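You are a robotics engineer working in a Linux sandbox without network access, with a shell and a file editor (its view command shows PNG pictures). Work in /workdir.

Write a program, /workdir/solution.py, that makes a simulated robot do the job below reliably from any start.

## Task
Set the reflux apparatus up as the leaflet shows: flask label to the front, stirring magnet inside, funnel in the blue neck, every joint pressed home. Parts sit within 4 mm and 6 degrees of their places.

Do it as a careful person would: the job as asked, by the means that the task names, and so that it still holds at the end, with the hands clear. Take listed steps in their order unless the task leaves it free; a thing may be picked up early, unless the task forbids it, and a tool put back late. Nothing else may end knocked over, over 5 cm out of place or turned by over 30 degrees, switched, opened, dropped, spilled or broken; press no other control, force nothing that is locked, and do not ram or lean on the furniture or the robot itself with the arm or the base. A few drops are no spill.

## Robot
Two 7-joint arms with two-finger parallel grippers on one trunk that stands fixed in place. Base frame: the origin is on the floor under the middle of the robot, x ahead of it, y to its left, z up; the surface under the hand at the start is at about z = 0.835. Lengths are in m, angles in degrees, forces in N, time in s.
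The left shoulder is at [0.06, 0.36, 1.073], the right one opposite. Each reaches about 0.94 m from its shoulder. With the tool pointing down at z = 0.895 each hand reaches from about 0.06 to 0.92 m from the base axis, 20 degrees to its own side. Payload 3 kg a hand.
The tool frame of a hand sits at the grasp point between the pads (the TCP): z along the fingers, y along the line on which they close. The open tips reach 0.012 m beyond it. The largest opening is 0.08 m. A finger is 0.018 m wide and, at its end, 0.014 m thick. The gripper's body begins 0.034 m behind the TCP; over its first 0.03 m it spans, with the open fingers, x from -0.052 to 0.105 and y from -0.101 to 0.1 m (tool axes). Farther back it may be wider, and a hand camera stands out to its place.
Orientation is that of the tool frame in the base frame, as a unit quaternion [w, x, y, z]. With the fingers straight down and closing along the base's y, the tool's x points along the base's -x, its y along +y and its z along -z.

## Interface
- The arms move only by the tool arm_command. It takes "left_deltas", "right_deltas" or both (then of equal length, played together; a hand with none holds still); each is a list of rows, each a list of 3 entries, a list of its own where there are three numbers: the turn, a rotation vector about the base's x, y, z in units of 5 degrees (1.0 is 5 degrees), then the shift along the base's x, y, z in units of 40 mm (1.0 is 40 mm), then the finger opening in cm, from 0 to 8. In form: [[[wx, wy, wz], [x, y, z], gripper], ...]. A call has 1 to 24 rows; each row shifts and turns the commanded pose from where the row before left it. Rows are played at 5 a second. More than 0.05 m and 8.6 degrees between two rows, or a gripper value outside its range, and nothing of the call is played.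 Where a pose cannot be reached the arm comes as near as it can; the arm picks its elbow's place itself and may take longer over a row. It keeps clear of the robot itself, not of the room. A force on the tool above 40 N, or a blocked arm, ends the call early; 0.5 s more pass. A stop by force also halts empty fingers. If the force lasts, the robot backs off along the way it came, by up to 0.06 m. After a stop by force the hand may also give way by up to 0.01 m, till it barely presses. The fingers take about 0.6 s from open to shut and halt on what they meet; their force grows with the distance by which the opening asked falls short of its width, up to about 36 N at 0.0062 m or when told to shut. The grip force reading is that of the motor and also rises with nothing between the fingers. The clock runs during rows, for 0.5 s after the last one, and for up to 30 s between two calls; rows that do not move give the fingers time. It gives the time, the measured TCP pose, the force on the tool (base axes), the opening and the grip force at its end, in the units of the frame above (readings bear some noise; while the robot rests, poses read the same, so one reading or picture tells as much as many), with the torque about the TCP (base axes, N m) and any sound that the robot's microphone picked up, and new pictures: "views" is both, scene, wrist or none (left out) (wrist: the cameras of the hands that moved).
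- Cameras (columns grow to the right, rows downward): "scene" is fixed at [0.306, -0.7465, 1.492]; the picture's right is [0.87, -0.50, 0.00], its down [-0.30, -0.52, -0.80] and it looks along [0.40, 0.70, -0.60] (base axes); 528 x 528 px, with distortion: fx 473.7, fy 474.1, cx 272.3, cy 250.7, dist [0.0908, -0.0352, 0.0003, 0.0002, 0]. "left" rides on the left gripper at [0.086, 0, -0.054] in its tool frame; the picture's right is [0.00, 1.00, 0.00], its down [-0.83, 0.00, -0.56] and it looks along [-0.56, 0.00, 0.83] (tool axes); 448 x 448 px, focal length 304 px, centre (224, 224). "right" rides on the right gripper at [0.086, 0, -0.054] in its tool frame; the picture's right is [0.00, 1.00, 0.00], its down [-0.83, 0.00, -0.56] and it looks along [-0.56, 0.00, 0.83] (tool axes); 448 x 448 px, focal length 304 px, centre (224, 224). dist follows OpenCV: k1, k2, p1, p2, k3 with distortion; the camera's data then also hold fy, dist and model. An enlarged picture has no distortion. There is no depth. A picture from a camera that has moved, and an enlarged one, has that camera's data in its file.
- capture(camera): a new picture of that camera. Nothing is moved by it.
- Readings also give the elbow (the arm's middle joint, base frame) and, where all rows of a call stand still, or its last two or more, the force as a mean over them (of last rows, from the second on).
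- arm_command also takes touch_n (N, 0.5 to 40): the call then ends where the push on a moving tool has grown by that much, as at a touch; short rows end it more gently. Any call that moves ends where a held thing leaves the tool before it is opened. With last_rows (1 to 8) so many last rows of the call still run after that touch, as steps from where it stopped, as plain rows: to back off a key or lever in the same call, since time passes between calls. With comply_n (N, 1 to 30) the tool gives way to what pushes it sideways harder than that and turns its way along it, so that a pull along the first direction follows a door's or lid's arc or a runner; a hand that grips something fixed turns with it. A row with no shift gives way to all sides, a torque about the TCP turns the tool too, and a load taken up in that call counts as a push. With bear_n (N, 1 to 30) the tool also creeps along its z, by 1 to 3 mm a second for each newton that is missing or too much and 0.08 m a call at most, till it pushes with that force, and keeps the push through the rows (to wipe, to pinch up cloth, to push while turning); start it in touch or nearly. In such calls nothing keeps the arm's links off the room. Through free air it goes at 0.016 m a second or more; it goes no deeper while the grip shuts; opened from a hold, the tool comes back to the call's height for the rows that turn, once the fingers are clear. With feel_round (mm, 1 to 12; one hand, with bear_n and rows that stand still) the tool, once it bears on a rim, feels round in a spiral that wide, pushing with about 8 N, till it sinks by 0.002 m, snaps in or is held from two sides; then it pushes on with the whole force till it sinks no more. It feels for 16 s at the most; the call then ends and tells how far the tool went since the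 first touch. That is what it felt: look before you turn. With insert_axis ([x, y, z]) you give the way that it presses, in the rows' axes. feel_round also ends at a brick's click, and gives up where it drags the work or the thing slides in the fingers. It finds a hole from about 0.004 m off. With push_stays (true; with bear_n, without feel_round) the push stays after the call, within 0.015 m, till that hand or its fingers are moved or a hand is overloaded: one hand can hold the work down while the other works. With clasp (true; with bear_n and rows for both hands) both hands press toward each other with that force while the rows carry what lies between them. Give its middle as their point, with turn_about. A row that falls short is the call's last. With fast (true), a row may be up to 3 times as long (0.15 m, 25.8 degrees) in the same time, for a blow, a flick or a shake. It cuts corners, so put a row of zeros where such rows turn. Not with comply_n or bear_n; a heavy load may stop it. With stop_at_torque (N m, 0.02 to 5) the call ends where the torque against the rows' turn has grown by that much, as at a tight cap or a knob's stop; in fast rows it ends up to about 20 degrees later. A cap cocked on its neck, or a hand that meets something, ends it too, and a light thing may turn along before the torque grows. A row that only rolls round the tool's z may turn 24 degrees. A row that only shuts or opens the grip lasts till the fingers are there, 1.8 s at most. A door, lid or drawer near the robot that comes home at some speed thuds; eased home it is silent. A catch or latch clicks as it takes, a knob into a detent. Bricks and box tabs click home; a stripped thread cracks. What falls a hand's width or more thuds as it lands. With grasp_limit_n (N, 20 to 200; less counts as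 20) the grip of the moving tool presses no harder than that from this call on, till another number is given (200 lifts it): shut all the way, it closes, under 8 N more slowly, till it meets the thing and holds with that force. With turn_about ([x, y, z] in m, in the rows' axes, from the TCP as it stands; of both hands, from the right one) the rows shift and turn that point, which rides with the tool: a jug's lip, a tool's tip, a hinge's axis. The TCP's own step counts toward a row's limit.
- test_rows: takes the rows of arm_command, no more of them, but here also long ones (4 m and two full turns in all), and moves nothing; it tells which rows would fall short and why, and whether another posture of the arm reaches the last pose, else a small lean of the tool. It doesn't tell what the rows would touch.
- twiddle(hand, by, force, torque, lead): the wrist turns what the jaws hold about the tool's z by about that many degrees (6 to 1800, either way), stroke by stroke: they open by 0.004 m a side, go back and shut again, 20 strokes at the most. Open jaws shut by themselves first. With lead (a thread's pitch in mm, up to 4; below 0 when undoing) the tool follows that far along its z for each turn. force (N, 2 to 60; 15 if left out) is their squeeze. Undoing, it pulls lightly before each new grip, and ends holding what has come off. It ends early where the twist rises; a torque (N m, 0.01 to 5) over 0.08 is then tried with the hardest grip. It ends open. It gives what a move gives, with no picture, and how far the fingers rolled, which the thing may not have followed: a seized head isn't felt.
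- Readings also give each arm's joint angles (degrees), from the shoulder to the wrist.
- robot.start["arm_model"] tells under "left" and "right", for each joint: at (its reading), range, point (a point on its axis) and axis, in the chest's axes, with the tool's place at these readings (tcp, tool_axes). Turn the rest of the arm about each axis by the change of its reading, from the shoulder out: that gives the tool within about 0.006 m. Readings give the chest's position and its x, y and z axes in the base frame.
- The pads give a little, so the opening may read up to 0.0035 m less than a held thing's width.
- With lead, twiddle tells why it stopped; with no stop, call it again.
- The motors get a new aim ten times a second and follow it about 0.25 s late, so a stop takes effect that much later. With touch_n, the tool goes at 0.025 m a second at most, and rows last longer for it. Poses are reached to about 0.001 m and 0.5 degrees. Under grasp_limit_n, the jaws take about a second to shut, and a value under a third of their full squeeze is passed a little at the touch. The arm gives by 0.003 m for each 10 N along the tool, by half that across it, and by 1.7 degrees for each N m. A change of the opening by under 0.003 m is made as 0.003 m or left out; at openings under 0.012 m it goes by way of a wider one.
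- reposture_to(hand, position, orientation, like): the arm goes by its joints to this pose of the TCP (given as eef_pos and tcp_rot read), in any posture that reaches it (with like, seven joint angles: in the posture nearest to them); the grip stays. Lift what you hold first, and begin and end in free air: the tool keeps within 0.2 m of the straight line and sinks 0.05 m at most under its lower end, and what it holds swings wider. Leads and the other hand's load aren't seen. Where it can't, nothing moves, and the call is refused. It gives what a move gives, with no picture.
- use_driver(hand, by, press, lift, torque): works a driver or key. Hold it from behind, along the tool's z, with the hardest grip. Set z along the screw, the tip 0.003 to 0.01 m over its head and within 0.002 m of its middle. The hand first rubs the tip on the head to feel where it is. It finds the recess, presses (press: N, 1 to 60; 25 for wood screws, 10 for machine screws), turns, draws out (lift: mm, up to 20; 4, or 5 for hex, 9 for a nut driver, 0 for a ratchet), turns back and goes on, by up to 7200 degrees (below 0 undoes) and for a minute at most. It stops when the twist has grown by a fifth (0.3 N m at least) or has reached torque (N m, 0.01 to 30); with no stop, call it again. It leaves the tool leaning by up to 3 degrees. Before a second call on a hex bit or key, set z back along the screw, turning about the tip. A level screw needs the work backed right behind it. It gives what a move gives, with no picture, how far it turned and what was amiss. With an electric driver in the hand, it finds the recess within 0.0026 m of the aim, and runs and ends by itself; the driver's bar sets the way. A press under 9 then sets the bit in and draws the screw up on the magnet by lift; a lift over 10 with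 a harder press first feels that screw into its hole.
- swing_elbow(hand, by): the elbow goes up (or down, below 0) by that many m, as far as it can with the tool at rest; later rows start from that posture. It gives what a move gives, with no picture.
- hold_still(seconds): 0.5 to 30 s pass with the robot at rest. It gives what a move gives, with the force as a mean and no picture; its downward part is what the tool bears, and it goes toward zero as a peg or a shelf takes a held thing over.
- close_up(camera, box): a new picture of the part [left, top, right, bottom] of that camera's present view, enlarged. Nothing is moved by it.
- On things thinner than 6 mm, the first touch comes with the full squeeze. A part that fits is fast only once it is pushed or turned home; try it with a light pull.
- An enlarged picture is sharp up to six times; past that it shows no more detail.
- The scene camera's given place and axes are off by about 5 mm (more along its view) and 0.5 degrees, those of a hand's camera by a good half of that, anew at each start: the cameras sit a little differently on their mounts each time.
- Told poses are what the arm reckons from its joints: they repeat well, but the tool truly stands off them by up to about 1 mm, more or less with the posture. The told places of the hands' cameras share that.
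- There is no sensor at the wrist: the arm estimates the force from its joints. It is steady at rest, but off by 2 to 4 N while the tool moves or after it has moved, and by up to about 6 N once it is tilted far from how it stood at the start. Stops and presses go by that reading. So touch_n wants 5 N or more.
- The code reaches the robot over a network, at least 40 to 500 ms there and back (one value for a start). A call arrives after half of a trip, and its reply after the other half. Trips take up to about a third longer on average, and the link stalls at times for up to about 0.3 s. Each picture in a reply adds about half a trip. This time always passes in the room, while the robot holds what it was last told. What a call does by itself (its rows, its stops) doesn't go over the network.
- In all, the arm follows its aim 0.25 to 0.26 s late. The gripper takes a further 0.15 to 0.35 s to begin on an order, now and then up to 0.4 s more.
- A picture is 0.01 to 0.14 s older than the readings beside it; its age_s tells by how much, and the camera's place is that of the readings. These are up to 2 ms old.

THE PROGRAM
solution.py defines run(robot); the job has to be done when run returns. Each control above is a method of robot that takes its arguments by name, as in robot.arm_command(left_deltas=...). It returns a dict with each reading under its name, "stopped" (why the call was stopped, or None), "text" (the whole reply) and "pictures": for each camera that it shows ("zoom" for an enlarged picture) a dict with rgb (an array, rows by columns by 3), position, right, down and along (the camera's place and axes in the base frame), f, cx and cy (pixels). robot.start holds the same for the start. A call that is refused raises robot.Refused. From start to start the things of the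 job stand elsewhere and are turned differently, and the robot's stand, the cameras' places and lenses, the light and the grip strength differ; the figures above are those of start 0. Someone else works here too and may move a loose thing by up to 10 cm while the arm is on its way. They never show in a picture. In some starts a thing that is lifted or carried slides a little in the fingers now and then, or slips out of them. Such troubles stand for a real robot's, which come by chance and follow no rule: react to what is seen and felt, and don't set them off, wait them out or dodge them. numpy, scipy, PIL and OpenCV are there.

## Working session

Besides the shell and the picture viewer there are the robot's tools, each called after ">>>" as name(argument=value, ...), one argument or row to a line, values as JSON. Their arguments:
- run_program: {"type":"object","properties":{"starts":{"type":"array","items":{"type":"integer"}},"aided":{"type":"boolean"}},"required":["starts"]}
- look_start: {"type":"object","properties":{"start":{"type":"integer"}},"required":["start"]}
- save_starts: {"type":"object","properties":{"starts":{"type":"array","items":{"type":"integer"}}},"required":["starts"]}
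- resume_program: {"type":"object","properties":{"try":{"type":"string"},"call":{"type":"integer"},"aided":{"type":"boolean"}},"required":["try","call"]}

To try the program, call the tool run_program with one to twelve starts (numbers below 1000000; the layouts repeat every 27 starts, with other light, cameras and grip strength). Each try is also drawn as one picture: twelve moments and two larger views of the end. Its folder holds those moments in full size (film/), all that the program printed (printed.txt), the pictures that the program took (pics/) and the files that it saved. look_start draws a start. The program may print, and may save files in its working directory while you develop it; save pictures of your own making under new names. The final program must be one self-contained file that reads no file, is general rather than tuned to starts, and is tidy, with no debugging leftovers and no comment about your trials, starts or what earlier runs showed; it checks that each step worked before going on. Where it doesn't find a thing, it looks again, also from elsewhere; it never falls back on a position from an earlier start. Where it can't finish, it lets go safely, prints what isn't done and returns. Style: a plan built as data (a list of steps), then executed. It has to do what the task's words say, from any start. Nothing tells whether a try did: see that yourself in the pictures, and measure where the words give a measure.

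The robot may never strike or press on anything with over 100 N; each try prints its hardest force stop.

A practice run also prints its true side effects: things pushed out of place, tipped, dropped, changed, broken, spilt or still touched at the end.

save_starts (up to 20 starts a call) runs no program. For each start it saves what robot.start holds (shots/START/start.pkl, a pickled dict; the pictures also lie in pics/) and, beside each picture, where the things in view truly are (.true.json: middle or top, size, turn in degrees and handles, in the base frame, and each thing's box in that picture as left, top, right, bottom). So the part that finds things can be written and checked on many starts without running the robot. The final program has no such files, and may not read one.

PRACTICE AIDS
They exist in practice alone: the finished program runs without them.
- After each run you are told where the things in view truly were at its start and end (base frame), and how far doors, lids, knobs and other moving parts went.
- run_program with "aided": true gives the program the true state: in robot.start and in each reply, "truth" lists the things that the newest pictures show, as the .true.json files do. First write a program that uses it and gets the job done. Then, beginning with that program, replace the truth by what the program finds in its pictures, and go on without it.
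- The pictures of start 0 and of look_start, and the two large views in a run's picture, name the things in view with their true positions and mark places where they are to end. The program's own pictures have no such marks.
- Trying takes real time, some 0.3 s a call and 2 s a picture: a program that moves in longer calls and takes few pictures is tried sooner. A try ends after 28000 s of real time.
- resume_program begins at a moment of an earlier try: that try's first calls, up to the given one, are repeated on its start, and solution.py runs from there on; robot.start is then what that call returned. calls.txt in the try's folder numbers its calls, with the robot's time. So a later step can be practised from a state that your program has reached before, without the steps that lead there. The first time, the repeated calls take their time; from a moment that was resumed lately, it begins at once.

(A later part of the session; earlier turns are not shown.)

View /tmp/m.png

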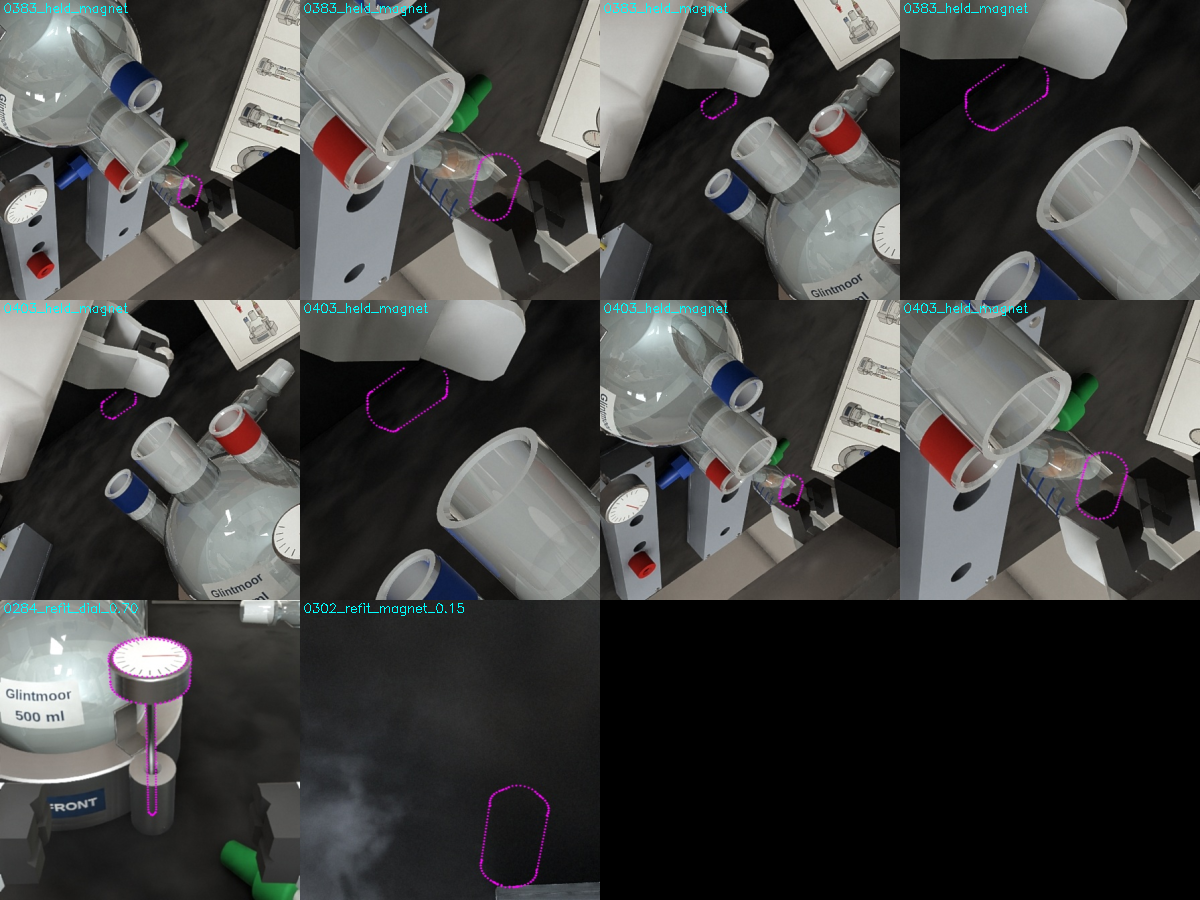

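```bash
cd /workdir && wc -l src/* exp/tail.py && cat src/j_job*
```

```text
   291 src/a_geom.py
   209 src/b_parts.py
   272 src/c_fit.py
   432 src/d_find.py
   122 src/e_arm.py
   107 src/f_world.py
   445 src/g_plan.py
   172 src/h_rig.py
   259 src/i_bench.py
   543 src/j_job.py
   102 exp/tail.py
  2954 total


# ---------------------------------------------------------------- the job

GATE = 15 * MM
TOUCH, PRESS, LEAN = 8.0, 30.0, 0.6
UNLOCKED = ("block", "dial", "magnet")


def bearers(name):
    """The joints that bear a push on a part, from the flask's up to its own."""
    return [] if name in UNLOCKED else [*bearers(PARTS[name].host), name]


def seat_in(world, name):
    """Where a part belongs; for the magnet, where it is let go."""
    front = world.pose("block" if name in ("flask", "dial") else "flask")[:3, 0]
    return frame(axes_from(EZ, front) @ turn(EX, 90 * (name == "magnet")),
                 apply(world.pose(PARTS[name].host), PARTS[name].seat[:3, 3]))


class Job(Bench):
    """The handling of the parts."""

    def __init__(self, robot):
        super().__init__(robot)
        self.site = self.source = None
        self.retries = collections.Counter()
        self.failed, self.doubtful = [], []

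    def creep(self, hand, goal, slack):
        """Move gently to a pose. Gives whether the tool came within the slack of it before it touched anything."""
        reply = self.rig.move(hand, goal, 0.01, gently=6 * MM, touch_n=TOUCH)
        return not reply["stopped"] or separation(self.rig.tool(hand), goal)[0] < slack

    def descend(self, hand, name, goal, slack=4 * MM):
        """Creep from the present pose to one at a part; where something is in the way, go back."""
        start = self.rig.aim[hand]
        if not self.creep(hand, goal, slack):
            self.rig.move(hand, start)
            self.lost.add(name)
            raise Trouble(f"something is in the way at the {name}")

    def take(self, name, hold):
        """Pick a part up."""
        hand, before = hold.hand, self.world.pose(name)
        self.failed.append(hold.tool)
        self.park(OTHER[hand])
        self.rig.grip(hand, hold.opening)
        self.go(hand, shifted(hold.tool, hold.away), hold.q)
        views = self.confirm(hand, name)
        for share in (0.45, 0):
            T = self.world.pose(name)
            tool = carried(name, before, T) @ hold.tool
            grasp = only(inverse(T) @ tool, hold.width)
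            hover = shifted(tool, hold.away)
            if angle_between(before[:3, 2], T[:3, 2]) > 30 or not self.planner.holds(
                    name, T, grasp, self.world, hold.rise, [hand], -0.3 * MM):
                self.rig.move(hand, shifted(hold.tool, hold.away))
                raise Replan
            if share:
                if separation(hover, self.rig.aim[hand])[0] > 2 * MM:
                    self.rig.move(hand, hover)
                self.rig.move(hand, shifted(tool, share * hold.away), rest=1)
                self.confirm(hand, name, earlier=views)
        self.descend(hand, name, tool)
        try:
            self.confirm(hand, name, 1.5 * MM)
            seen = self.world.pose(name)
            stray = apply(carried(name, T, seen), tool[:3, 3]) - tool[:3, 3]
            if np.linalg.norm(stray) > 5 * MM:
                raise Trouble(f"the {name} has moved")
            if np.linalg.norm(stray) > 2 * MM and abs(T[2, 2]) > 0.7:
                self.creep(hand, shifted(tool, stray * (1, 1, 0)), 0)
                T = shifted(T, stray * (1, 1, 0))
            width = self.rig.grip(hand, 0, grasp_limit_n=200)
            if not 1.5 * MM < width < hold.width + 4 * MM:
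                self.lost.add(name)
                raise Trouble(f"the fingers missed the {name}")
        except Trouble:
            self.rig.grip(hand, hold.opening)
            self.rig.move(hand, hover)
            raise
        self.held = Held(hand, name, squeezed(inverse(T) @ self.rig.tool(hand)), width + 2 * MM)
        self.source = hold._replace(tool=self.rig.tool(hand))
        del self.world.things[name]
        self.rig.move(hand, shifted(self.rig.aim[hand], hold.rise * EZ), 0.01, rest=1)
        self.check_grip()
        self.failed.pop()
        if name not in SOFT:
            self.fit_held([self.look_at(hand, name, self.held_pose())])

    def check_grip(self):
        """See that the held part is still between the fingers; else it is lost."""
        if self.held and self.rig.width(self.held.hand) < 0.5 * self.held.width - 1.5 * MM + 1.5 * MM * (self.held.width < 0.01):
            name, T = self.held.name, self.held_pose()
            self.held = None
            self.world.put(name, shifted(T, (TABLE - apply(T, PARTS[name].shape.skin(0.008))[:, 2].min()) * EZ))
            self.lost.add(name)
            raise Trouble(f"the {name} has slipped out of the fingers")

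    def let_go(self, hold, T):
        """Open the fingers at a part's new pose and draw the hand away."""
        hand, name = self.held.hand, self.held.name
        self.rig.relax(hand, self.rig.aim[hand])
        self.rig.grip(hand, hold.opening)
        self.held = None
        self.world.put(name, T)
        self.rig.move(hand, shifted(self.rig.aim[hand], hold.away), 0.01)

    def ways_to(self, T, rise):
        """The ways to bring the held part to a pose, or to one that is like it."""
        hand, name, grasp, width = self.held
        return self.planner.holds(name, T, as_held(name, grasp, width), self.world, rise, [hand], -0.5 * MM)

    def put_down(self, spot=None, zones=()):
        """Lay the held part on the counter: at this pose if it can be, else where there is room, else where it came from."""
        hand, name = self.held.hand, self.held.name
        self.park(OTHER[hand])
        spots = [pose for pose, _ in self.planner.spots(name, self.held_pose(), self.world.joined(dict(zones)), [hand])]
        holds = (hold for T in (spots if spot is None else [spot, *spots])
                 for hold in self.ways_to(shifted(T, 1.5 * MM * EZ), 0.05)[:1])
        for hold in itertools.chain(itertools.islice(holds, 4), [self.source]):
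            with contextlib.suppress(NoWay):
                self.go(hand, shifted(hold.tool, hold.rise * EZ), hold.q)
                break
        else:
            raise Trouble(f"there is no room to put the {name} down")
        self.check_grip()
        self.creep(hand, shifted(hold.tool, -1.5 * MM * EZ), 0)
        self.let_go(hold, shifted(hold.tool, -1.5 * MM * EZ * (hold is not self.source)) @ inverse(self.held.grasp))
        with contextlib.suppress(Trouble):
            self.confirm(hand, name, 5 * MM)
        self.find_lost()

    def nudge(self, name, stroke):
        """Press the shut fingertips on a lying part and slide it along."""
        hand, first = stroke.hand, stroke.tools[0]
        self.park(OTHER[hand])
        self.rig.grip(hand, 0)
        self.go(hand, backed(first, HOVER), stroke.q)
        before = self.world.pose(name)
        self.confirm(hand, name)
        T = self.world.pose(name)
        if angle_between(before[:3, 2], T[:3, 2]) > 8:
            raise Replan
        offset = (self.middle(name) - apply(before, PARTS[name].shape.middle)) * (1, 1, 0)
        self.rig.move(hand, backed(shifted(first, offset), 0.03))
        self.descend(hand, name, shifted(first, offset), 8 * MM)
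        offset[2] = max(self.rig.aim[hand][2, 3] - first[2, 3], 0) - 4 * MM
        for tool in corners(stroke.tools):
            if self.rig.move(hand, shifted(tool, offset), 0.008, touch_n=15)["stopped"]:
                break
        self.world.put(name, frame(p=offset * (1, 1, 0)) @ tool @ inverse(first) @ before)
        self.rig.move(hand, backed(self.rig.aim[hand], HOVER), 0.01)
        with contextlib.suppress(Trouble):
            self.confirm(hand, name, 5 * MM)
        self.find_lost()

    def future(self, name):
        """The world as it will be when it is a part's turn."""
        world = self.world.plus("block", self.world.pose("block") if self.site is None else self.site)
        for other in itertools.takewhile(lambda part: part != name, ORDER):
            if other not in self.tower:
                world.put(other, seat_in(world, other))
        return world

    def picks(self, name, T, spare=False):
        """The ways to pick a part up; those cost more that are like one that has failed."""
        holds = self.planner.picks(name, T, self.world, grasps_of(name, spare))
        offsets = [[separation(hold.tool, tool) for tool in self.failed] for hold in holds]
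        return cheapest_first(holds, [sum(0.7 * ramp(angle, 60, 10) for gap, angle in row if gap < 0.02) for row in offsets])

    def fetch(self, name, aside=False, zones=(), waiting=()):
        """Take a part in a grasp that suits its seat, or just move it aside, to a free spot outside of the zones.

        A part that the fingers cannot get at is slid into the open, or its neighbours are moved away.
        """
        for _ in range(10):
            with contextlib.suppress(Replan):
                if (rest := at_rest(name, self.world.pose(name), self.world)) is not None:
                    self.world.put(name, rest)
                T, future = upright_roll(name, self.world.pose(name)), self.future(name)
                seats = self.planner.holds(name, seat_in(future, name), grasps_of(name), future, PARTS[name].dip + GATE)
                picks = self.picks(name, T)
                pair = None if aside else best_pair(picks, seats)
                if pair and pair[0].cost + pair[1].cost < 2.6:
                    return self.take(name, pair[0])
                hemmed, picks = not picks, picks or self.picks(name, T, True)
                cost, hold, spot = self.planner.relay(name, T, picks, seats, self.world, future, dict(zones))
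                if pair and pair[0].cost + pair[1].cost < cost + 1.5:
                    return self.take(name, pair[0])
                slidable = abs(T[2, 2]) < 0.7 and name not in ("flask", "dial")
                if hemmed and slidable and (cost > 8 or hold.cost > 1.6):
                    stroke = self.planner.nudge(name, T, self.world)
                    if stroke and stroke.worth > 1:
                        self.nudge(name, stroke)
                        continue
                if hold is None:
                    self.make_room(name, zones, waiting)
                    continue
                self.take(name, hold)
                self.put_down(spot, zones)
                if aside:
                    return
        raise Trouble(f"the {name} cannot be taken in a fitting grasp")

    def make_room(self, name, zones, waiting):
        """Move the neighbour that hems a part in most, or else slide the part as far as it goes."""
        def ease(world):
            return min(hold.cost for spare in (False, True)
                       for hold in [*self.planner.picks(name, T, world, grasps_of(name, spare)), Hold(10, *[None] * 9)])
        T, top = self.world.pose(name), self.middle(name) + np.outer([0, 0.05, 0.1], EZ)
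        gaps = {other: self.world.only(other).clearance(top, np.array([0.03, 0.08, 0.08]), 0.1)
                for other in self.loose() if other not in (name, *waiting)}
        near = [other for other in gaps if gaps[other] < 0.05]
        stroke = self.planner.nudge(name, T, self.world)
        if near and len(waiting) < 2 and (stroke is None or ease(self.world.without(*near)) < 10):
            zones = {**dict(zones), "round the " + name: (Balls(top[:1], np.array([0.12])), np.eye(4))}
            worst = min(near, key=lambda other: gaps[other] + ease(self.world.without(other)))
            return self.fetch(worst, True, zones, (*waiting, name))
        if stroke is None:
            self.lost.add(name)
            raise Hemmed(f"the fingers cannot get at the {name}")
        self.nudge(name, stroke)

    def seat_for_held(self):
        """The held part's seat; a part that has no front may stay turned as it is."""
        seat = seat_in(self.world, self.held.name)
        roll = angle_about(seat[:3, 2], seat[:3, 0], self.held_pose()[:3, 0])
        return seat @ frame(turn(EZ, roll * (PARTS[self.held.name].period != 360)))

    def line_up(self, name):
        """Bring a part over its host, and set it right by the other hand's camera. Gives its hold at the seat."""
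        if not self.held:
            self.fetch(name)
        hand, rise = self.held.hand, PARTS[name].dip + GATE
        ways = self.ways_to(seat_in(self.world, name), rise)
        if not ways:
            self.put_down()
            raise Replan
        hold = ways[0]
        self.park(OTHER[hand])
        self.go(hand, shifted(hold.tool, rise * EZ), hold.q)
        self.check_grip()
        self.rig.grip(OTHER[hand], OPEN)
        for stations in self.stations(name, seat_in(self.world, name), self.mouth(name)):
            with contextlib.suppress(NoWay):
                for _ in range(4):
                    if not self.observe(name, stations, self.mouth(name)):
                        break
                    stations.reverse()
                    seat = self.seat_for_held()
                    ways = self.planner.holds(name, seat, only(self.held.grasp, self.held.width), self.world, rise, [hand], -MM)
                    distance, angle = separation(self.held_pose(), shifted(seat, rise * EZ))
                    if not ways or angle > 25:
                        raise Replan
                    hold = ways[0]
                    self.rig.move(hand, shifted(hold.tool, rise * EZ), 0.01, rest=1)
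                    if distance < 4 * MM and angle < 3:
                        return hold
        return hold

    def mouth(self, name):
        """The middle of the opening that takes a part."""
        return seat_in(self.world, name)[:3, 3] + (PARTS[name].dip - 0.012 * (name == "magnet")) * EZ

    def open_joints(self):
        """How many of the tower's joints have not snapped home, or have popped since."""
        return sum(name not in UNLOCKED for name in self.tower) - sum(self.rig.clicks)

    def insert(self, hold):
        """Find the mouth with the held part's tip, and lower it onto its seat. Gives the force that the tool bears idle."""
        rig, hand, name = self.rig, self.held.hand, self.held.name
        gate, dip, stalls = rig.aim[hand], PARTS[name].dip, 0
        idle = rig.sink(hand, shifted(hold.tool, (dip + 2 * MM) * EZ), inverse(self.held.grasp)[:3, 3])
        for _ in range(12):
            left, push = rig.tool(hand)[2, 3] - hold.tool[2, 3], rig.force(hand)[2] - idle[2]
            entered = left < dip - 3 * MM
            if left < 2.5 * MM or (entered and left < 6 * MM and (push > 4 or stalls)):
                return idle
            if stalls > 2:
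                break
            if stalls and not entered:
                rig.feel(hand)
                stalls += 1
            else:
                drop = left - MM if left < 0.012 else min(left - 6 * MM, 0.04)
                stalls += bool(rig.give_way(hand, idle, drop, touch_n=TOUCH)["stopped"])
            self.check_grip()
        rig.move(hand, gate, 0.01)
        raise Trouble(f"the {name} does not go into the {PARTS[name].host}")

    def press(self, hand, idle, since, gain=1):
        """Push down, harder and harder, till so many more joints are locked than before a given click, and ease off.

        Over a side neck the push leans toward the flask's foot. It ends early where a pop follows a snap.
        """
        rig = self.rig
        start, top = rig.aim[hand], rig.tool(hand)[2, 3]
        foot = seat_in(self.world, "flask")[:3, 3] - start[:3, 3]
        aside = np.hypot(*foot[:2]) > 0.02
        for _ in range(26):
            push, slid, heard = rig.force(hand)[2] - idle[2], top - rig.tool(hand)[2, 3], rig.clicks[since:]
            if sum(heard) >= gain or (1 in heard and heard[-1] < 0) or push > PRESS - 4 * aside or slid > 0.01:
                break
            lean = aside * LEAN * (push + 4) * foot / foot[2]
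            if rig.give_way(hand, idle + lean, (2 if push < 9 else 1.3) * MM)["stopped"]:
                break
        rig.relax(hand, start)

    def install(self, name):
        """Fetch a part and press it home in its host."""
        hold = self.line_up(name)
        hand, gate, since = hold.hand, self.rig.aim[hold.hand], len(self.rig.clicks)
        gain = 1 + (name == "condenser" and self.open_joints() > 0)
        self.press(hand, self.insert(hold), since, gain)
        if sum(self.rig.clicks[since:]) < 1:
            self.doubt(name)
        if 1 not in self.rig.clicks[since:] and self.retries[name] < 2:
            self.retries[name] += 1
            self.rig.move(hand, gate, 0.01)
            raise Trouble(f"the {name} does not snap home")
        self.let_go(hold, self.seat_for_held())
        self.tower.append(name)
        with contextlib.suppress(Trouble):
            self.secure()

    def stand_in(self, name):
        """Fetch a part, lower it into its well and see that it stays there."""
        hold = self.line_up(name)
        self.insert(hold)
        self.let_go(hold, self.seat_for_held())
        self.confirm(hold.hand, name)
        if not alike(PARTS[name], self.world.pose(name), seat_in(self.world, name), 0.01):
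            raise Trouble(f"the {name} does not stand in its well")
        self.tower.append(name)

    def drop_in(self, name):
        """Fetch a part and let it fall into the flask. If it is not seen to arrive there, it must be nowhere else."""
        hold = self.line_up(name)
        self.insert(hold)
        bottom = shifted(self.seat_for_held(), -0.14 * EZ)
        before = self.rig.look(hold.hand, bottom[:3, 3], 0.03)
        self.rig.grip(hold.hand, hold.opening)
        arrived = changed_share(before, self.rig.look(hold.hand, bottom[:3, 3], 0.03)) > 0.01
        self.let_go(hold, bottom)
        if not arrived:
            self.lost.add(name)
            self.find_lost()
            if name in self.world.things and separation(self.world.pose(name), bottom)[0] > 0.045:
                raise Trouble(f"the {name} has missed the flask")
            self.world.put(name, bottom)
        self.tower.append(name)

    def doubt(self, name):
        """Note that a joint that bore the work on a part may be open; the flask's gives most easily."""
        self.doubtful = list(dict.fromkeys(["flask", *self.doubtful, *bearers(name)]))

    def secure(self):
        """While a joint is open, press the doubtful ones again in turn. One that stays silent is locked.

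        Where the fingers cannot get at the flask, it is pressed by way of the condenser, once that is in.
        """
        for _ in range(14):
            if self.open_joints() <= 0:
                self.doubtful = []
                return
            if not self.doubtful:
                break
            names, since = self.doubtful[:1], len(self.rig.clicks)
            if not self.press_again(names[0]) and names == ["flask"]:
                if "condenser" not in self.tower:
                    return
                names.append("condenser")
                self.press_again("condenser")
            heard = self.rig.clicks[since:]
            self.doubtful = [name for name in self.doubtful if name not in names] + names * bool(heard)
            if -1 in heard:
                self.doubt(names[-1])
        raise Trouble("a joint has not been heard to snap home")

    def secure_all(self):
        self.doubtful += [name for name in self.tower if name not in (*UNLOCKED, *self.doubtful)]
        self.secure()

    def press_again(self, name):
        """Take hold of a part of the tower and press it down. Gives whether the fingers could get at it."""
        holds = self.planner.holds(name, self.world.pose(name), grasps_of(name), self.world, 0.01)
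        for hold in [hold for hold in holds if np.hypot(*hold.grasp[:2, 3]) < 0.02][:12:4]:
            hand, since = hold.hand, len(self.rig.clicks)
            try:
                self.park(OTHER[hand])
                self.rig.grip(hand, hold.opening)
                self.go(hand, shifted(hold.tool, hold.away), hold.q)
            except NoWay:
                continue
            arrived = self.creep(hand, hold.tool, 2 * MM)
            if arrived:
                idle = self.rig.force(hand)
                self.rig.grip(hand, 0, grasp_limit_n=200)
                self.press(hand, idle, since)
                self.rig.grip(hand, hold.opening)
            self.rig.move(hand, shifted(hold.tool, hold.away), 0.01)
            if arrived:
                return True
        return False

    def block_goal(self):
        """The place for the block, its front toward the robot, for which the fewest parts have to be moved first.

        Gives its pose, the zones to keep free and the parts that lie in its way or that the tower would hem in.
        """
        start, room = self.world.pose("block")[:3, 3], self.world.pose("racks")[:3, 3]
        order = [name for name in ORDER if name in self.loose()]
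        picks = {name: self.planner.picks(name, self.world.pose(name), self.world.without("block", *order[:k]))
                 for k, name in enumerate(order)}
        options = []
        for X, Y in grid(0.01, 0.15, 0.24, 0.37, 0.02):
            goal = frame(turn(EZ, 180), room + (X, Y, 0))
            lane = np.linspace(start, goal[:3, 3], 12) + 0.02 * EZ
            zones = {"lane": (Balls(lane, np.r_[np.full(11, 0.095), 0.11]), np.eye(4))}
            tower, blockers = World().plus("block", goal), []
            for name in ORDER:
                if name in picks:
                    skin = self.world.skin(name)
                    roomy = np.linalg.norm(skin - lane[-1], axis=1).min() > 0.17
                    if World(zones).clearance(skin) < 0 or not (self.planner.any_free(picks[name], tower) if picks[name] else roomy):
                        blockers.append(name)
                tower.put(name, seat_in(tower, name))
            tight = self.world.only("racks", "leaflet").clearance(lane[3:], 0.075) < 0
            options.append((len(blockers) + 5 * tight + 8 * abs(goal[0, 3] - 0.68) + 4 * abs(goal[1, 3]), goal, zones, blockers))
        return min(options, key=lambda option: option[0])[1:]

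    def set_up(self, name):
        """Clear the way for the block and the arm, and drag the block by its rim to where both hands can work on it."""
        self.site, zones, blockers = self.block_goal()
        strokes = (self.planner.haul(self.world.pose(name), self.site, self.world.without(*gone))
                   for gone in (blockers, self.loose()))
        for stroke in itertools.islice(filter(None, strokes), 1):
            sweep = {"arm": (Balls(*self.rig.arms[stroke.hand].balls(stroke.q)), np.eye(4)),
                     "hand": (hand_shape(round(RIM_OPENING / MM)), stroke.tools[0])}
            blockers += [other for other in self.loose()
                         if other not in blockers and World(sweep).clearance(self.world.skin(other)) < 4 * MM]
            zones.update(sweep)
        for blocker in blockers:
            with contextlib.suppress(Hemmed):
                self.fetch(blocker, True, zones)
        self.find(name)
        for _ in range(6):
            distance, angle = separation(self.world.pose(name), self.site)
            if distance < 0.02 and angle < 2.5:
                self.site = None
                return
            with contextlib.suppress(Replan):
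                self.drag(name, self.planner.haul(self.world.pose(name), self.site, self.world))
        raise Trouble("the block does not come to its place")

    def drag(self, name, stroke):
        if stroke is None:
            raise Trouble("the block cannot be moved")
        hand, before = stroke.hand, self.world.pose(name)
        self.park(OTHER[hand])
        self.rig.grip(hand, RIM_OPENING)
        self.go(hand, backed(stroke.tools[0], HOVER), stroke.q)
        self.confirm(hand, name)
        if separation(before, self.world.pose(name))[0] > 4 * MM:
            raise Replan
        self.descend(hand, name, stroke.tools[0])
        try:
            self.confirm(hand, name)
            if not 0.012 < self.rig.grip(hand, 0, grasp_limit_n=28) < 0.03:
                self.lost.add(name)
                raise Trouble("the fingers missed the block's rim")
            for tool in stroke.tools[[0, -1]]:
                self.rig.move(hand, shifted(tool, -3 * MM * EZ), 0.008)
            moved = self.rig.tool(hand) @ inverse(stroke.tools[0]) @ before
            self.put(name, frame(axes_from(EZ, moved[:3, 0]), (*moved[:2, 3], before[2, 3])))
        finally:
            self.rig.relax(hand, self.rig.tool(hand))
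            self.rig.grip(hand, RIM_OPENING)
            self.rig.move(hand, backed(self.rig.aim[hand], HOVER))
        self.confirm(hand, name, 5 * MM)

    def attempt(self, step):
        """Carry a step out, starting over after each trouble. Gives the last trouble if it was not done."""
        for _ in range(step.tries):
            try:
                self.check_grip()
                if self.held and self.held.name != step.part:
                    self.put_down()
                if step.part:
                    self.find(step.part)
                return step.action(self, *filter(None, [step.part]))
            except Trouble as trouble:
                last = trouble
        return last

    def withdraw(self):
        """Put down what is held, and take the hands away."""
        with contextlib.suppress(Trouble):
            self.check_grip()
            if self.held:
                self.put_down()
        if self.held:
            hand = self.held.hand
            self.creep(hand, shifted(self.rig.aim[hand], (TABLE - self.rig.aim[hand][2, 3]) * EZ), 0)
            self.rig.grip(hand, self.held.width + WIDE)
            self.rig.move(hand, backed(self.rig.aim[hand], HOVER), 0.01)
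            self.held = None
        for hand in HANDS:
            with contextlib.suppress(Trouble):
                self.park(hand)


Step = collections.namedtuple("Step", "text action part tries", defaults=(None, 8))
PLAN = [
    Step("find the parts", Job.survey, tries=3),
    Step("set the heating block up", Job.set_up, "block"),
    Step("flask into the block, label to the front", Job.install, "flask"),
    Step("dial thermometer into the block's well", Job.stand_in, "dial"),
    Step("stirring magnet into the flask", Job.drop_in, "magnet"),
    Step("adaptor into the red neck", Job.install, "adaptor"),
    Step("sleeve onto the adaptor", Job.install, "sleeve"),
    Step("stem thermometer through the sleeve", Job.install, "thermometer"),
    Step("funnel into the blue neck", Job.install, "funnel"),
    Step("stopper into the funnel", Job.install, "stopper"),
    Step("condenser into the middle neck", Job.install, "condenser"),
    Step("drying tube onto the condenser", Job.install, "drying tube"),
    Step("bung into the drying tube", Job.install, "bung"),
    Step("every joint pressed home", Job.secure_all, tries=3),
]
ORDER = [step.part for step in PLAN if step.part not in (None, "block")]


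def run(robot):
    job = Job(robot)
    for k, step in enumerate(PLAN):
        trouble = job.attempt(step)
        if trouble:
            print(f"Not done, because {trouble}: " + "; ".join(step.text for step in PLAN[k:]))
            break
    job.withdraw()
```

```bash
cd /workdir && cat src/i_bench*
```

```text
# ---------------------------------------------------------------- keeping track of things

PARK = {hand: frame(DOWN, (0.40, 0.42 * SIDE[hand], 1.2)) for hand in HANDS}
STATIONS = {hand: [frame(turn(EZ, yaw) @ DOWN, (x, y, 1.14)) for x, y, yaw in stations] for hand, stations in (
    ("right", [(0.56, -0.50, 0), (0.56, -0.22, 0), (0.69, -0.10, -90), (0.70, -0.36, -90), (0.70, -0.40, 0),
               (0.70, -0.58, 90), (0.70, -0.30, 90), (0.69, -0.12, 20)]),
    ("left", [(0.56, 0.27, 0), (0.56, 0.0, 0), (0.69, 0.08, 90), (0.70, 0.22, 0), (0.70, 0.36, -90), (0.69, 0.10, -90)]))}
SURE, PLAUSIBLE, FAINT = 0.42, 0.28, 0.21
SOFT = ("sleeve", "bung")

Held = collections.namedtuple("Held", "hand name grasp width")


def best_fit(name, T, fit_from, swung=()):
    """The best fit from a pose and its look-alikes. fit_from takes a pose and how much wider to search, 0 to 1.

    Where that is not sure, wider searches have their say, and those from the swung poses.
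    """
    fit, flipped = fit_from(T, 0), variants(name, T)[1:]
    rivals = [fit_from(start, 0) for start in flipped]
    if name == "flask" or better(fit, rivals, 0).quality < SURE + 0.1:
        fit = better(fit, [fit_from(T, 1), *(fit_from(start, 0.3) for start in swung)], 0.04)
        rivals += [fit_from(start, 1) for start in flipped]
    fit = better(fit, rivals, 0.08)
    return best_roll(name, fit, lambda start: fit_from(start, 0))


class Bench:
    """Knows where things are, looks for them again when they have moved, and takes the arms past them."""

    def __init__(self, robot):
        self.rig = Rig(robot)
        self.planner = Planner(self.rig.arms)
        self.world = World()
        self.tower = ["block"]
        self.lost = set()
        self.held = None
        self.barred = []

    def loose(self):
        return [name for name in PARTS if name in self.world.things and name not in self.tower]

    def middle(self, name):
        return apply(self.world.pose(name), PARTS[name].shape.middle)

    def held_pose(self):
        return self.rig.tool(self.held.hand) @ inverse(self.held.grasp)

    def put(self, name, T):
        """Note a part's pose; the whole tower goes along with any of its parts."""
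        if name in self.tower and name in self.world.things:
            change = T @ inverse(self.world.pose(name))
            for other in self.tower:
                self.world.put(other, change @ self.world.pose(other))
        self.world.put(name, T)

    def around(self, hand):
        """All that a hand has to keep clear of."""
        world = self.world.joined(self.rig.body(OTHER[hand]))
        return world.plus(self.held.name, self.held_pose()) if self.held and self.held.hand != hand else world

    def go(self, hand, tool, q):
        """Take a hand, and what it holds, to a pose with about this posture."""
        load = None
        if self.held and self.held.hand == hand:
            skin = PARTS[self.held.name].shape.skin(0.008)
            load = apply(inverse(self.held.grasp), skin[::1 + len(skin) // 200])
        path = self.planner.route(hand, self.rig.joints(hand), self.rig.arms[hand].follow(q, tool)[0],
                                  self.around(hand).joined(TRUNK), self.rig.width(hand), load)
        if path is None:
            raise NoWay(f"the {hand} hand finds no free way")
        self.rig.travel(hand, path, tool)
        self.rig.move(hand, tool)

    def reach(self, hand, tool):
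        """Take a hand to a pose in its easiest posture."""
        (q,), (cost,) = self.planner.postures(hand, self.around(hand), tool[None])
        if not np.isfinite(cost):
            raise NoWay(f"the {hand} hand cannot reach a pose")
        self.go(hand, tool, q)

    def park(self, hand):
        if separation(self.rig.tool(hand), PARK[hand])[0] > 0.02:
            self.reach(hand, PARK[hand])

    def survey(self):
        """Look over the whole counter, set the cameras right and find the room and the parts."""
        views, close_ups = [], {hand: [] for hand in HANDS}
        for hand, stations in STATIONS.items():
            self.rig.move(OTHER[hand], PARK[OTHER[hand]], 0.04)
            for k, station in enumerate(stations):
                self.rig.move(hand, station, 0.04, rest=1)
                views.append((hand, self.rig.look(hand)))
                close_ups[hand] += [self.rig.look(hand, box=box) for box in FINGER_BOXES if k in (1, 2)]
        self.rig.move(hand, PARK[hand], 0.04)
        self.rig.calibrate(views, close_ups)
        views = [view for _, view in views]
        racks = Search(views, World()).racks()
        if racks.quality < 0.3:
            raise Trouble("the racks are not to be seen")
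        self.world = World({name: (shape, racks.pose) for name, shape in FURNITURE.items()})
        self.world.things["leaflet"] = (LEAFLET, Search(views, self.world).leaflet().pose)
        self.lost = set(PARTS)
        self.search(list(PARTS), views)
        self.find_lost()

    def search(self, names, views, last=None):
        """Search views for lost parts. One that shows faintly, or seems to lean, stays lost till a closer look agrees."""
        search = Search(views, self.world.without(*names, *(self.tower if "block" in names else ())))
        for name in names:
            fit, merit = search.block() if name == "block" else search.part(name, last)
            again = name in self.world.things and alike(PARTS[name], fit.pose, self.world.pose(name), 6 * MM)
            settled = last is not None or at_rest(name, fit.pose, self.world) is not None
            if (merit > SURE and settled) or (again and merit > FAINT and fit.quality > SURE):
                self.lost.discard(name)
            if name not in self.lost or (merit > FAINT and name not in self.world.things):
                self.put(name, fit.pose)
                search.world.put(name, fit.pose)
                search.explain(name)

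    def search_nearby(self):
        """Look for each lost part round the place where it last was."""
        for name in [name for name in PARTS if name in self.lost and name in self.world.things]:
            last, views = self.world.pose(name), []
            for view in self.views_of(self.middle(name) * (1, 1, 0) + (TABLE + 0.03) * EZ):
                views.append(view)
                if len(views) in (3, 6):
                    self.search([name], views, last)
                if name not in self.lost:
                    break

    def find_lost(self):
        """Look for the lost parts nearby, and then all over the counter. What is not found is struck off."""
        self.search_nearby()
        if self.lost:
            self.world = self.world.without(*(self.lost - {"block"}))
            self.search([name for name in PARTS if name in self.lost], list(self.views_of_all()))
            self.search_nearby()
            self.world, self.lost = self.world.without(*(self.lost - {"block"})), self.lost & {"block"}

    def find(self, name):
        """Make sure that the block and a part are known."""
        self.lost |= {name, "block"} - set(self.world.things) - {self.held and self.held.name}
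        self.find_lost()
        if self.lost or not (self.held or name in self.world.things):
            raise Trouble(f"the {'block' if self.lost else name} is not to be found")

    def free_hands(self):
        return [hand for hand in HANDS if not (self.held and self.held.hand == hand)]

    def views_of(self, centre):
        """Up to six views of a place from all round, taken as they are asked for."""
        hand = max(self.free_hands(), key=lambda hand: SIDE[hand] * centre[1])
        if not self.held:
            self.park(OTHER[hand])
        self.rig.grip(hand, OPEN)
        world, taken = self.around(hand), []
        costs, bearings, tools, q = self.planner.viewpoints(hand, centre + 0.03 * np.vstack([np.eye(3), -np.eye(3)[:2]]), world,
                                                            screens_for(None, world.without(*self.lost)), (0.28, 0.34), (45, 65))
        while len(taken) < 6 and len(costs) and np.isfinite(costs.min()):
            crowding = sum(ramp(abs(wrap(bearings - bearing)), 110, 0) for bearing in taken)
            k = np.argmin(costs + 3 * crowding + 0.004 * abs(q - self.rig.joints(hand)).max(1))
            costs[abs(q - q[k]).max(1) < 25] = np.inf
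            with contextlib.suppress(NoWay):
                self.go(hand, tools[k], q[k])
                taken.append(bearings[k])
                yield self.rig.look(hand)

    def views_of_all(self):
        """Views of the whole counter, each from a little beside the survey's station."""
        for hand in self.free_hands():
            if not self.held:
                self.park(OTHER[hand])
            self.rig.grip(hand, OPEN)
            for station in STATIONS[hand]:
                station = shifted(station, self.planner.rng.uniform(-0.03, 0.03, 3))
                if self.around(hand).hand_gap(station[None], OPEN)[0] > 0.018:
                    with contextlib.suppress(NoWay):
                        self.reach(hand, station)
                        yield self.rig.look(hand)

    def look_at(self, hand, name, T):
        """A close view of a part at a pose."""
        shape = PARTS[name].shape
        return self.rig.look(hand, apply(T, shape.middle), shape.extent + 0.015)

    def confirm(self, hand, name, shift=2.5 * MM, earlier=()):
        """See that a part, unless it is hidden, is in its place, and note its exact pose; else it is lost. Gives the views."""
        T = self.world.pose(name)
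        views = [*earlier, self.look_at(hand, name, T)]
        fit = best_fit(name, T, lambda start, wide: refit(name, start, views, self.world, shift + 4 * MM * wide))
        if len(fit.by_view) and (fit.quality < FAINT or fit.by_view[-1] < FAINT):
            self.lost.add(name)
            raise Trouble(f"the {name} is not where it was")
        if fit.quality > PLAUSIBLE:
            self.put(name, fit.pose)
        return views

    def fit_held(self, views):
        """Measure how the held part sits between the pads, about which it may have swung. Gives the fit's quality."""
        hand, name, _, _ = self.held
        T, tool, part = self.held_pose(), self.rig.tool(hand), PARTS[name]
        closing, pivot = tool[:3, 1], apply(tool, PAD * EZ)
        roll = max(roll_error(name, 2.0), 4 * (name == "flask"))

        def fit_from(start, wide):
            return fit_pose(part.shape, start, views, np.multiply((1.4, 2.3, 2.3), (1 + 1.5 * wide) * MM),
                            [4.5 + 8 * wide, 1.7 + wide, roll], screens_for(name, self.world),
                            axes_from(start[:3, 2], closing), apply(inverse(start), pivot))

        swings = (-40, -30, -20, -10, 10, 20, 30, 40) if part.shape.extent > 0.04 else ()
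        fit = best_fit(name, T, fit_from, [turned_about(T, turn(closing, swing), pivot) for swing in swings])
        if fit.quality > PLAUSIBLE:
            self.held = self.held._replace(grasp=inverse(fit.pose) @ tool)
        return fit.quality

    def stations(self, name, seat, host_top):
        """Pairs of viewpoints from which the other hand sees a held part and its host, clear of the way to the seat."""
        hand, shape, T = OTHER[self.held.hand], PARTS[name].shape, self.held_pose()
        tip = apply(T, shape.bounds[0] * EZ) if name != "magnet" else T[:3, 3]
        points = np.array([host_top, host_top + 4 * MM * EZ, tip, tip + 8 * MM * EZ, apply(T, shape.middle)])
        world = self.around(hand)
        screens = screens_for(name, world.without(PARTS[name].host, "flask", "block"))
        world = world.joined({(key, share): (body, shifted(pose, share * (seat[:3, 3] - T[:3, 3])))
                              for key, (body, pose) in self.rig.body(self.held.hand).items() for share in (0.5, 1)})
        pointer = None if PARTS[name].pointer is None else (apply(T, PARTS[name].pointer), [*screens, (shape, T)])
        self.barred = []
        return self.planner.view_sets(hand, self.rig.joints(hand), points, world, screens, pointer, self.barred)

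    def observe(self, name, stations, mouth):
        """Measure with the other hand's camera how the held part stands over its host."""
        hand, host, groups = OTHER[self.held.hand], PARTS[name].host, []
        shape, T = PARTS[name].shape, self.held_pose()
        low, high = mouth - 0.04 * EZ, apply(T, shape.bounds[1] * EZ)
        radius = max(np.linalg.norm(high - low) / 2 + 0.01, 0.085 * (host in ("block", "flask")))
        for tool, q in stations:
            self.barred.append(q)
            self.go(hand, tool, q)
            self.barred.pop()
            groups.append([self.rig.look(hand, (low + high) / 2, radius)])
            if radius > 0.07 and name != "flask":
                groups[-1].append(self.rig.look(hand, mouth + 0.01 * EZ, 0.035))
        views = [view for group in groups for view in group]
        others = [*screens_for(host, self.world), (shape, T)]
        fit = fit_upright(host, self.world.pose(host), views, others, 3 * MM)
        if fit.quality < FAINT:
            self.lost.add("block")
            raise Trouble(f"the {host} is not where it was")
        self.put(host, fit.pose)
        for group in groups:
            offset = fit_pose(PARTS[host].shape, fit.pose, group[-1:], [MM, MM, 0.01 * MM], 0.01, others,
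                              group[0].pose[:3, :3]).pose[:3, 3] - fit.pose[:3, 3]
            for view in group:
                view.pose = shifted(view.pose, -offset)
        if name not in SOFT:
            views.append(self.look_at(self.held.hand, name, T))
        return self.fit_held(views) > PLAUSIBLE
```

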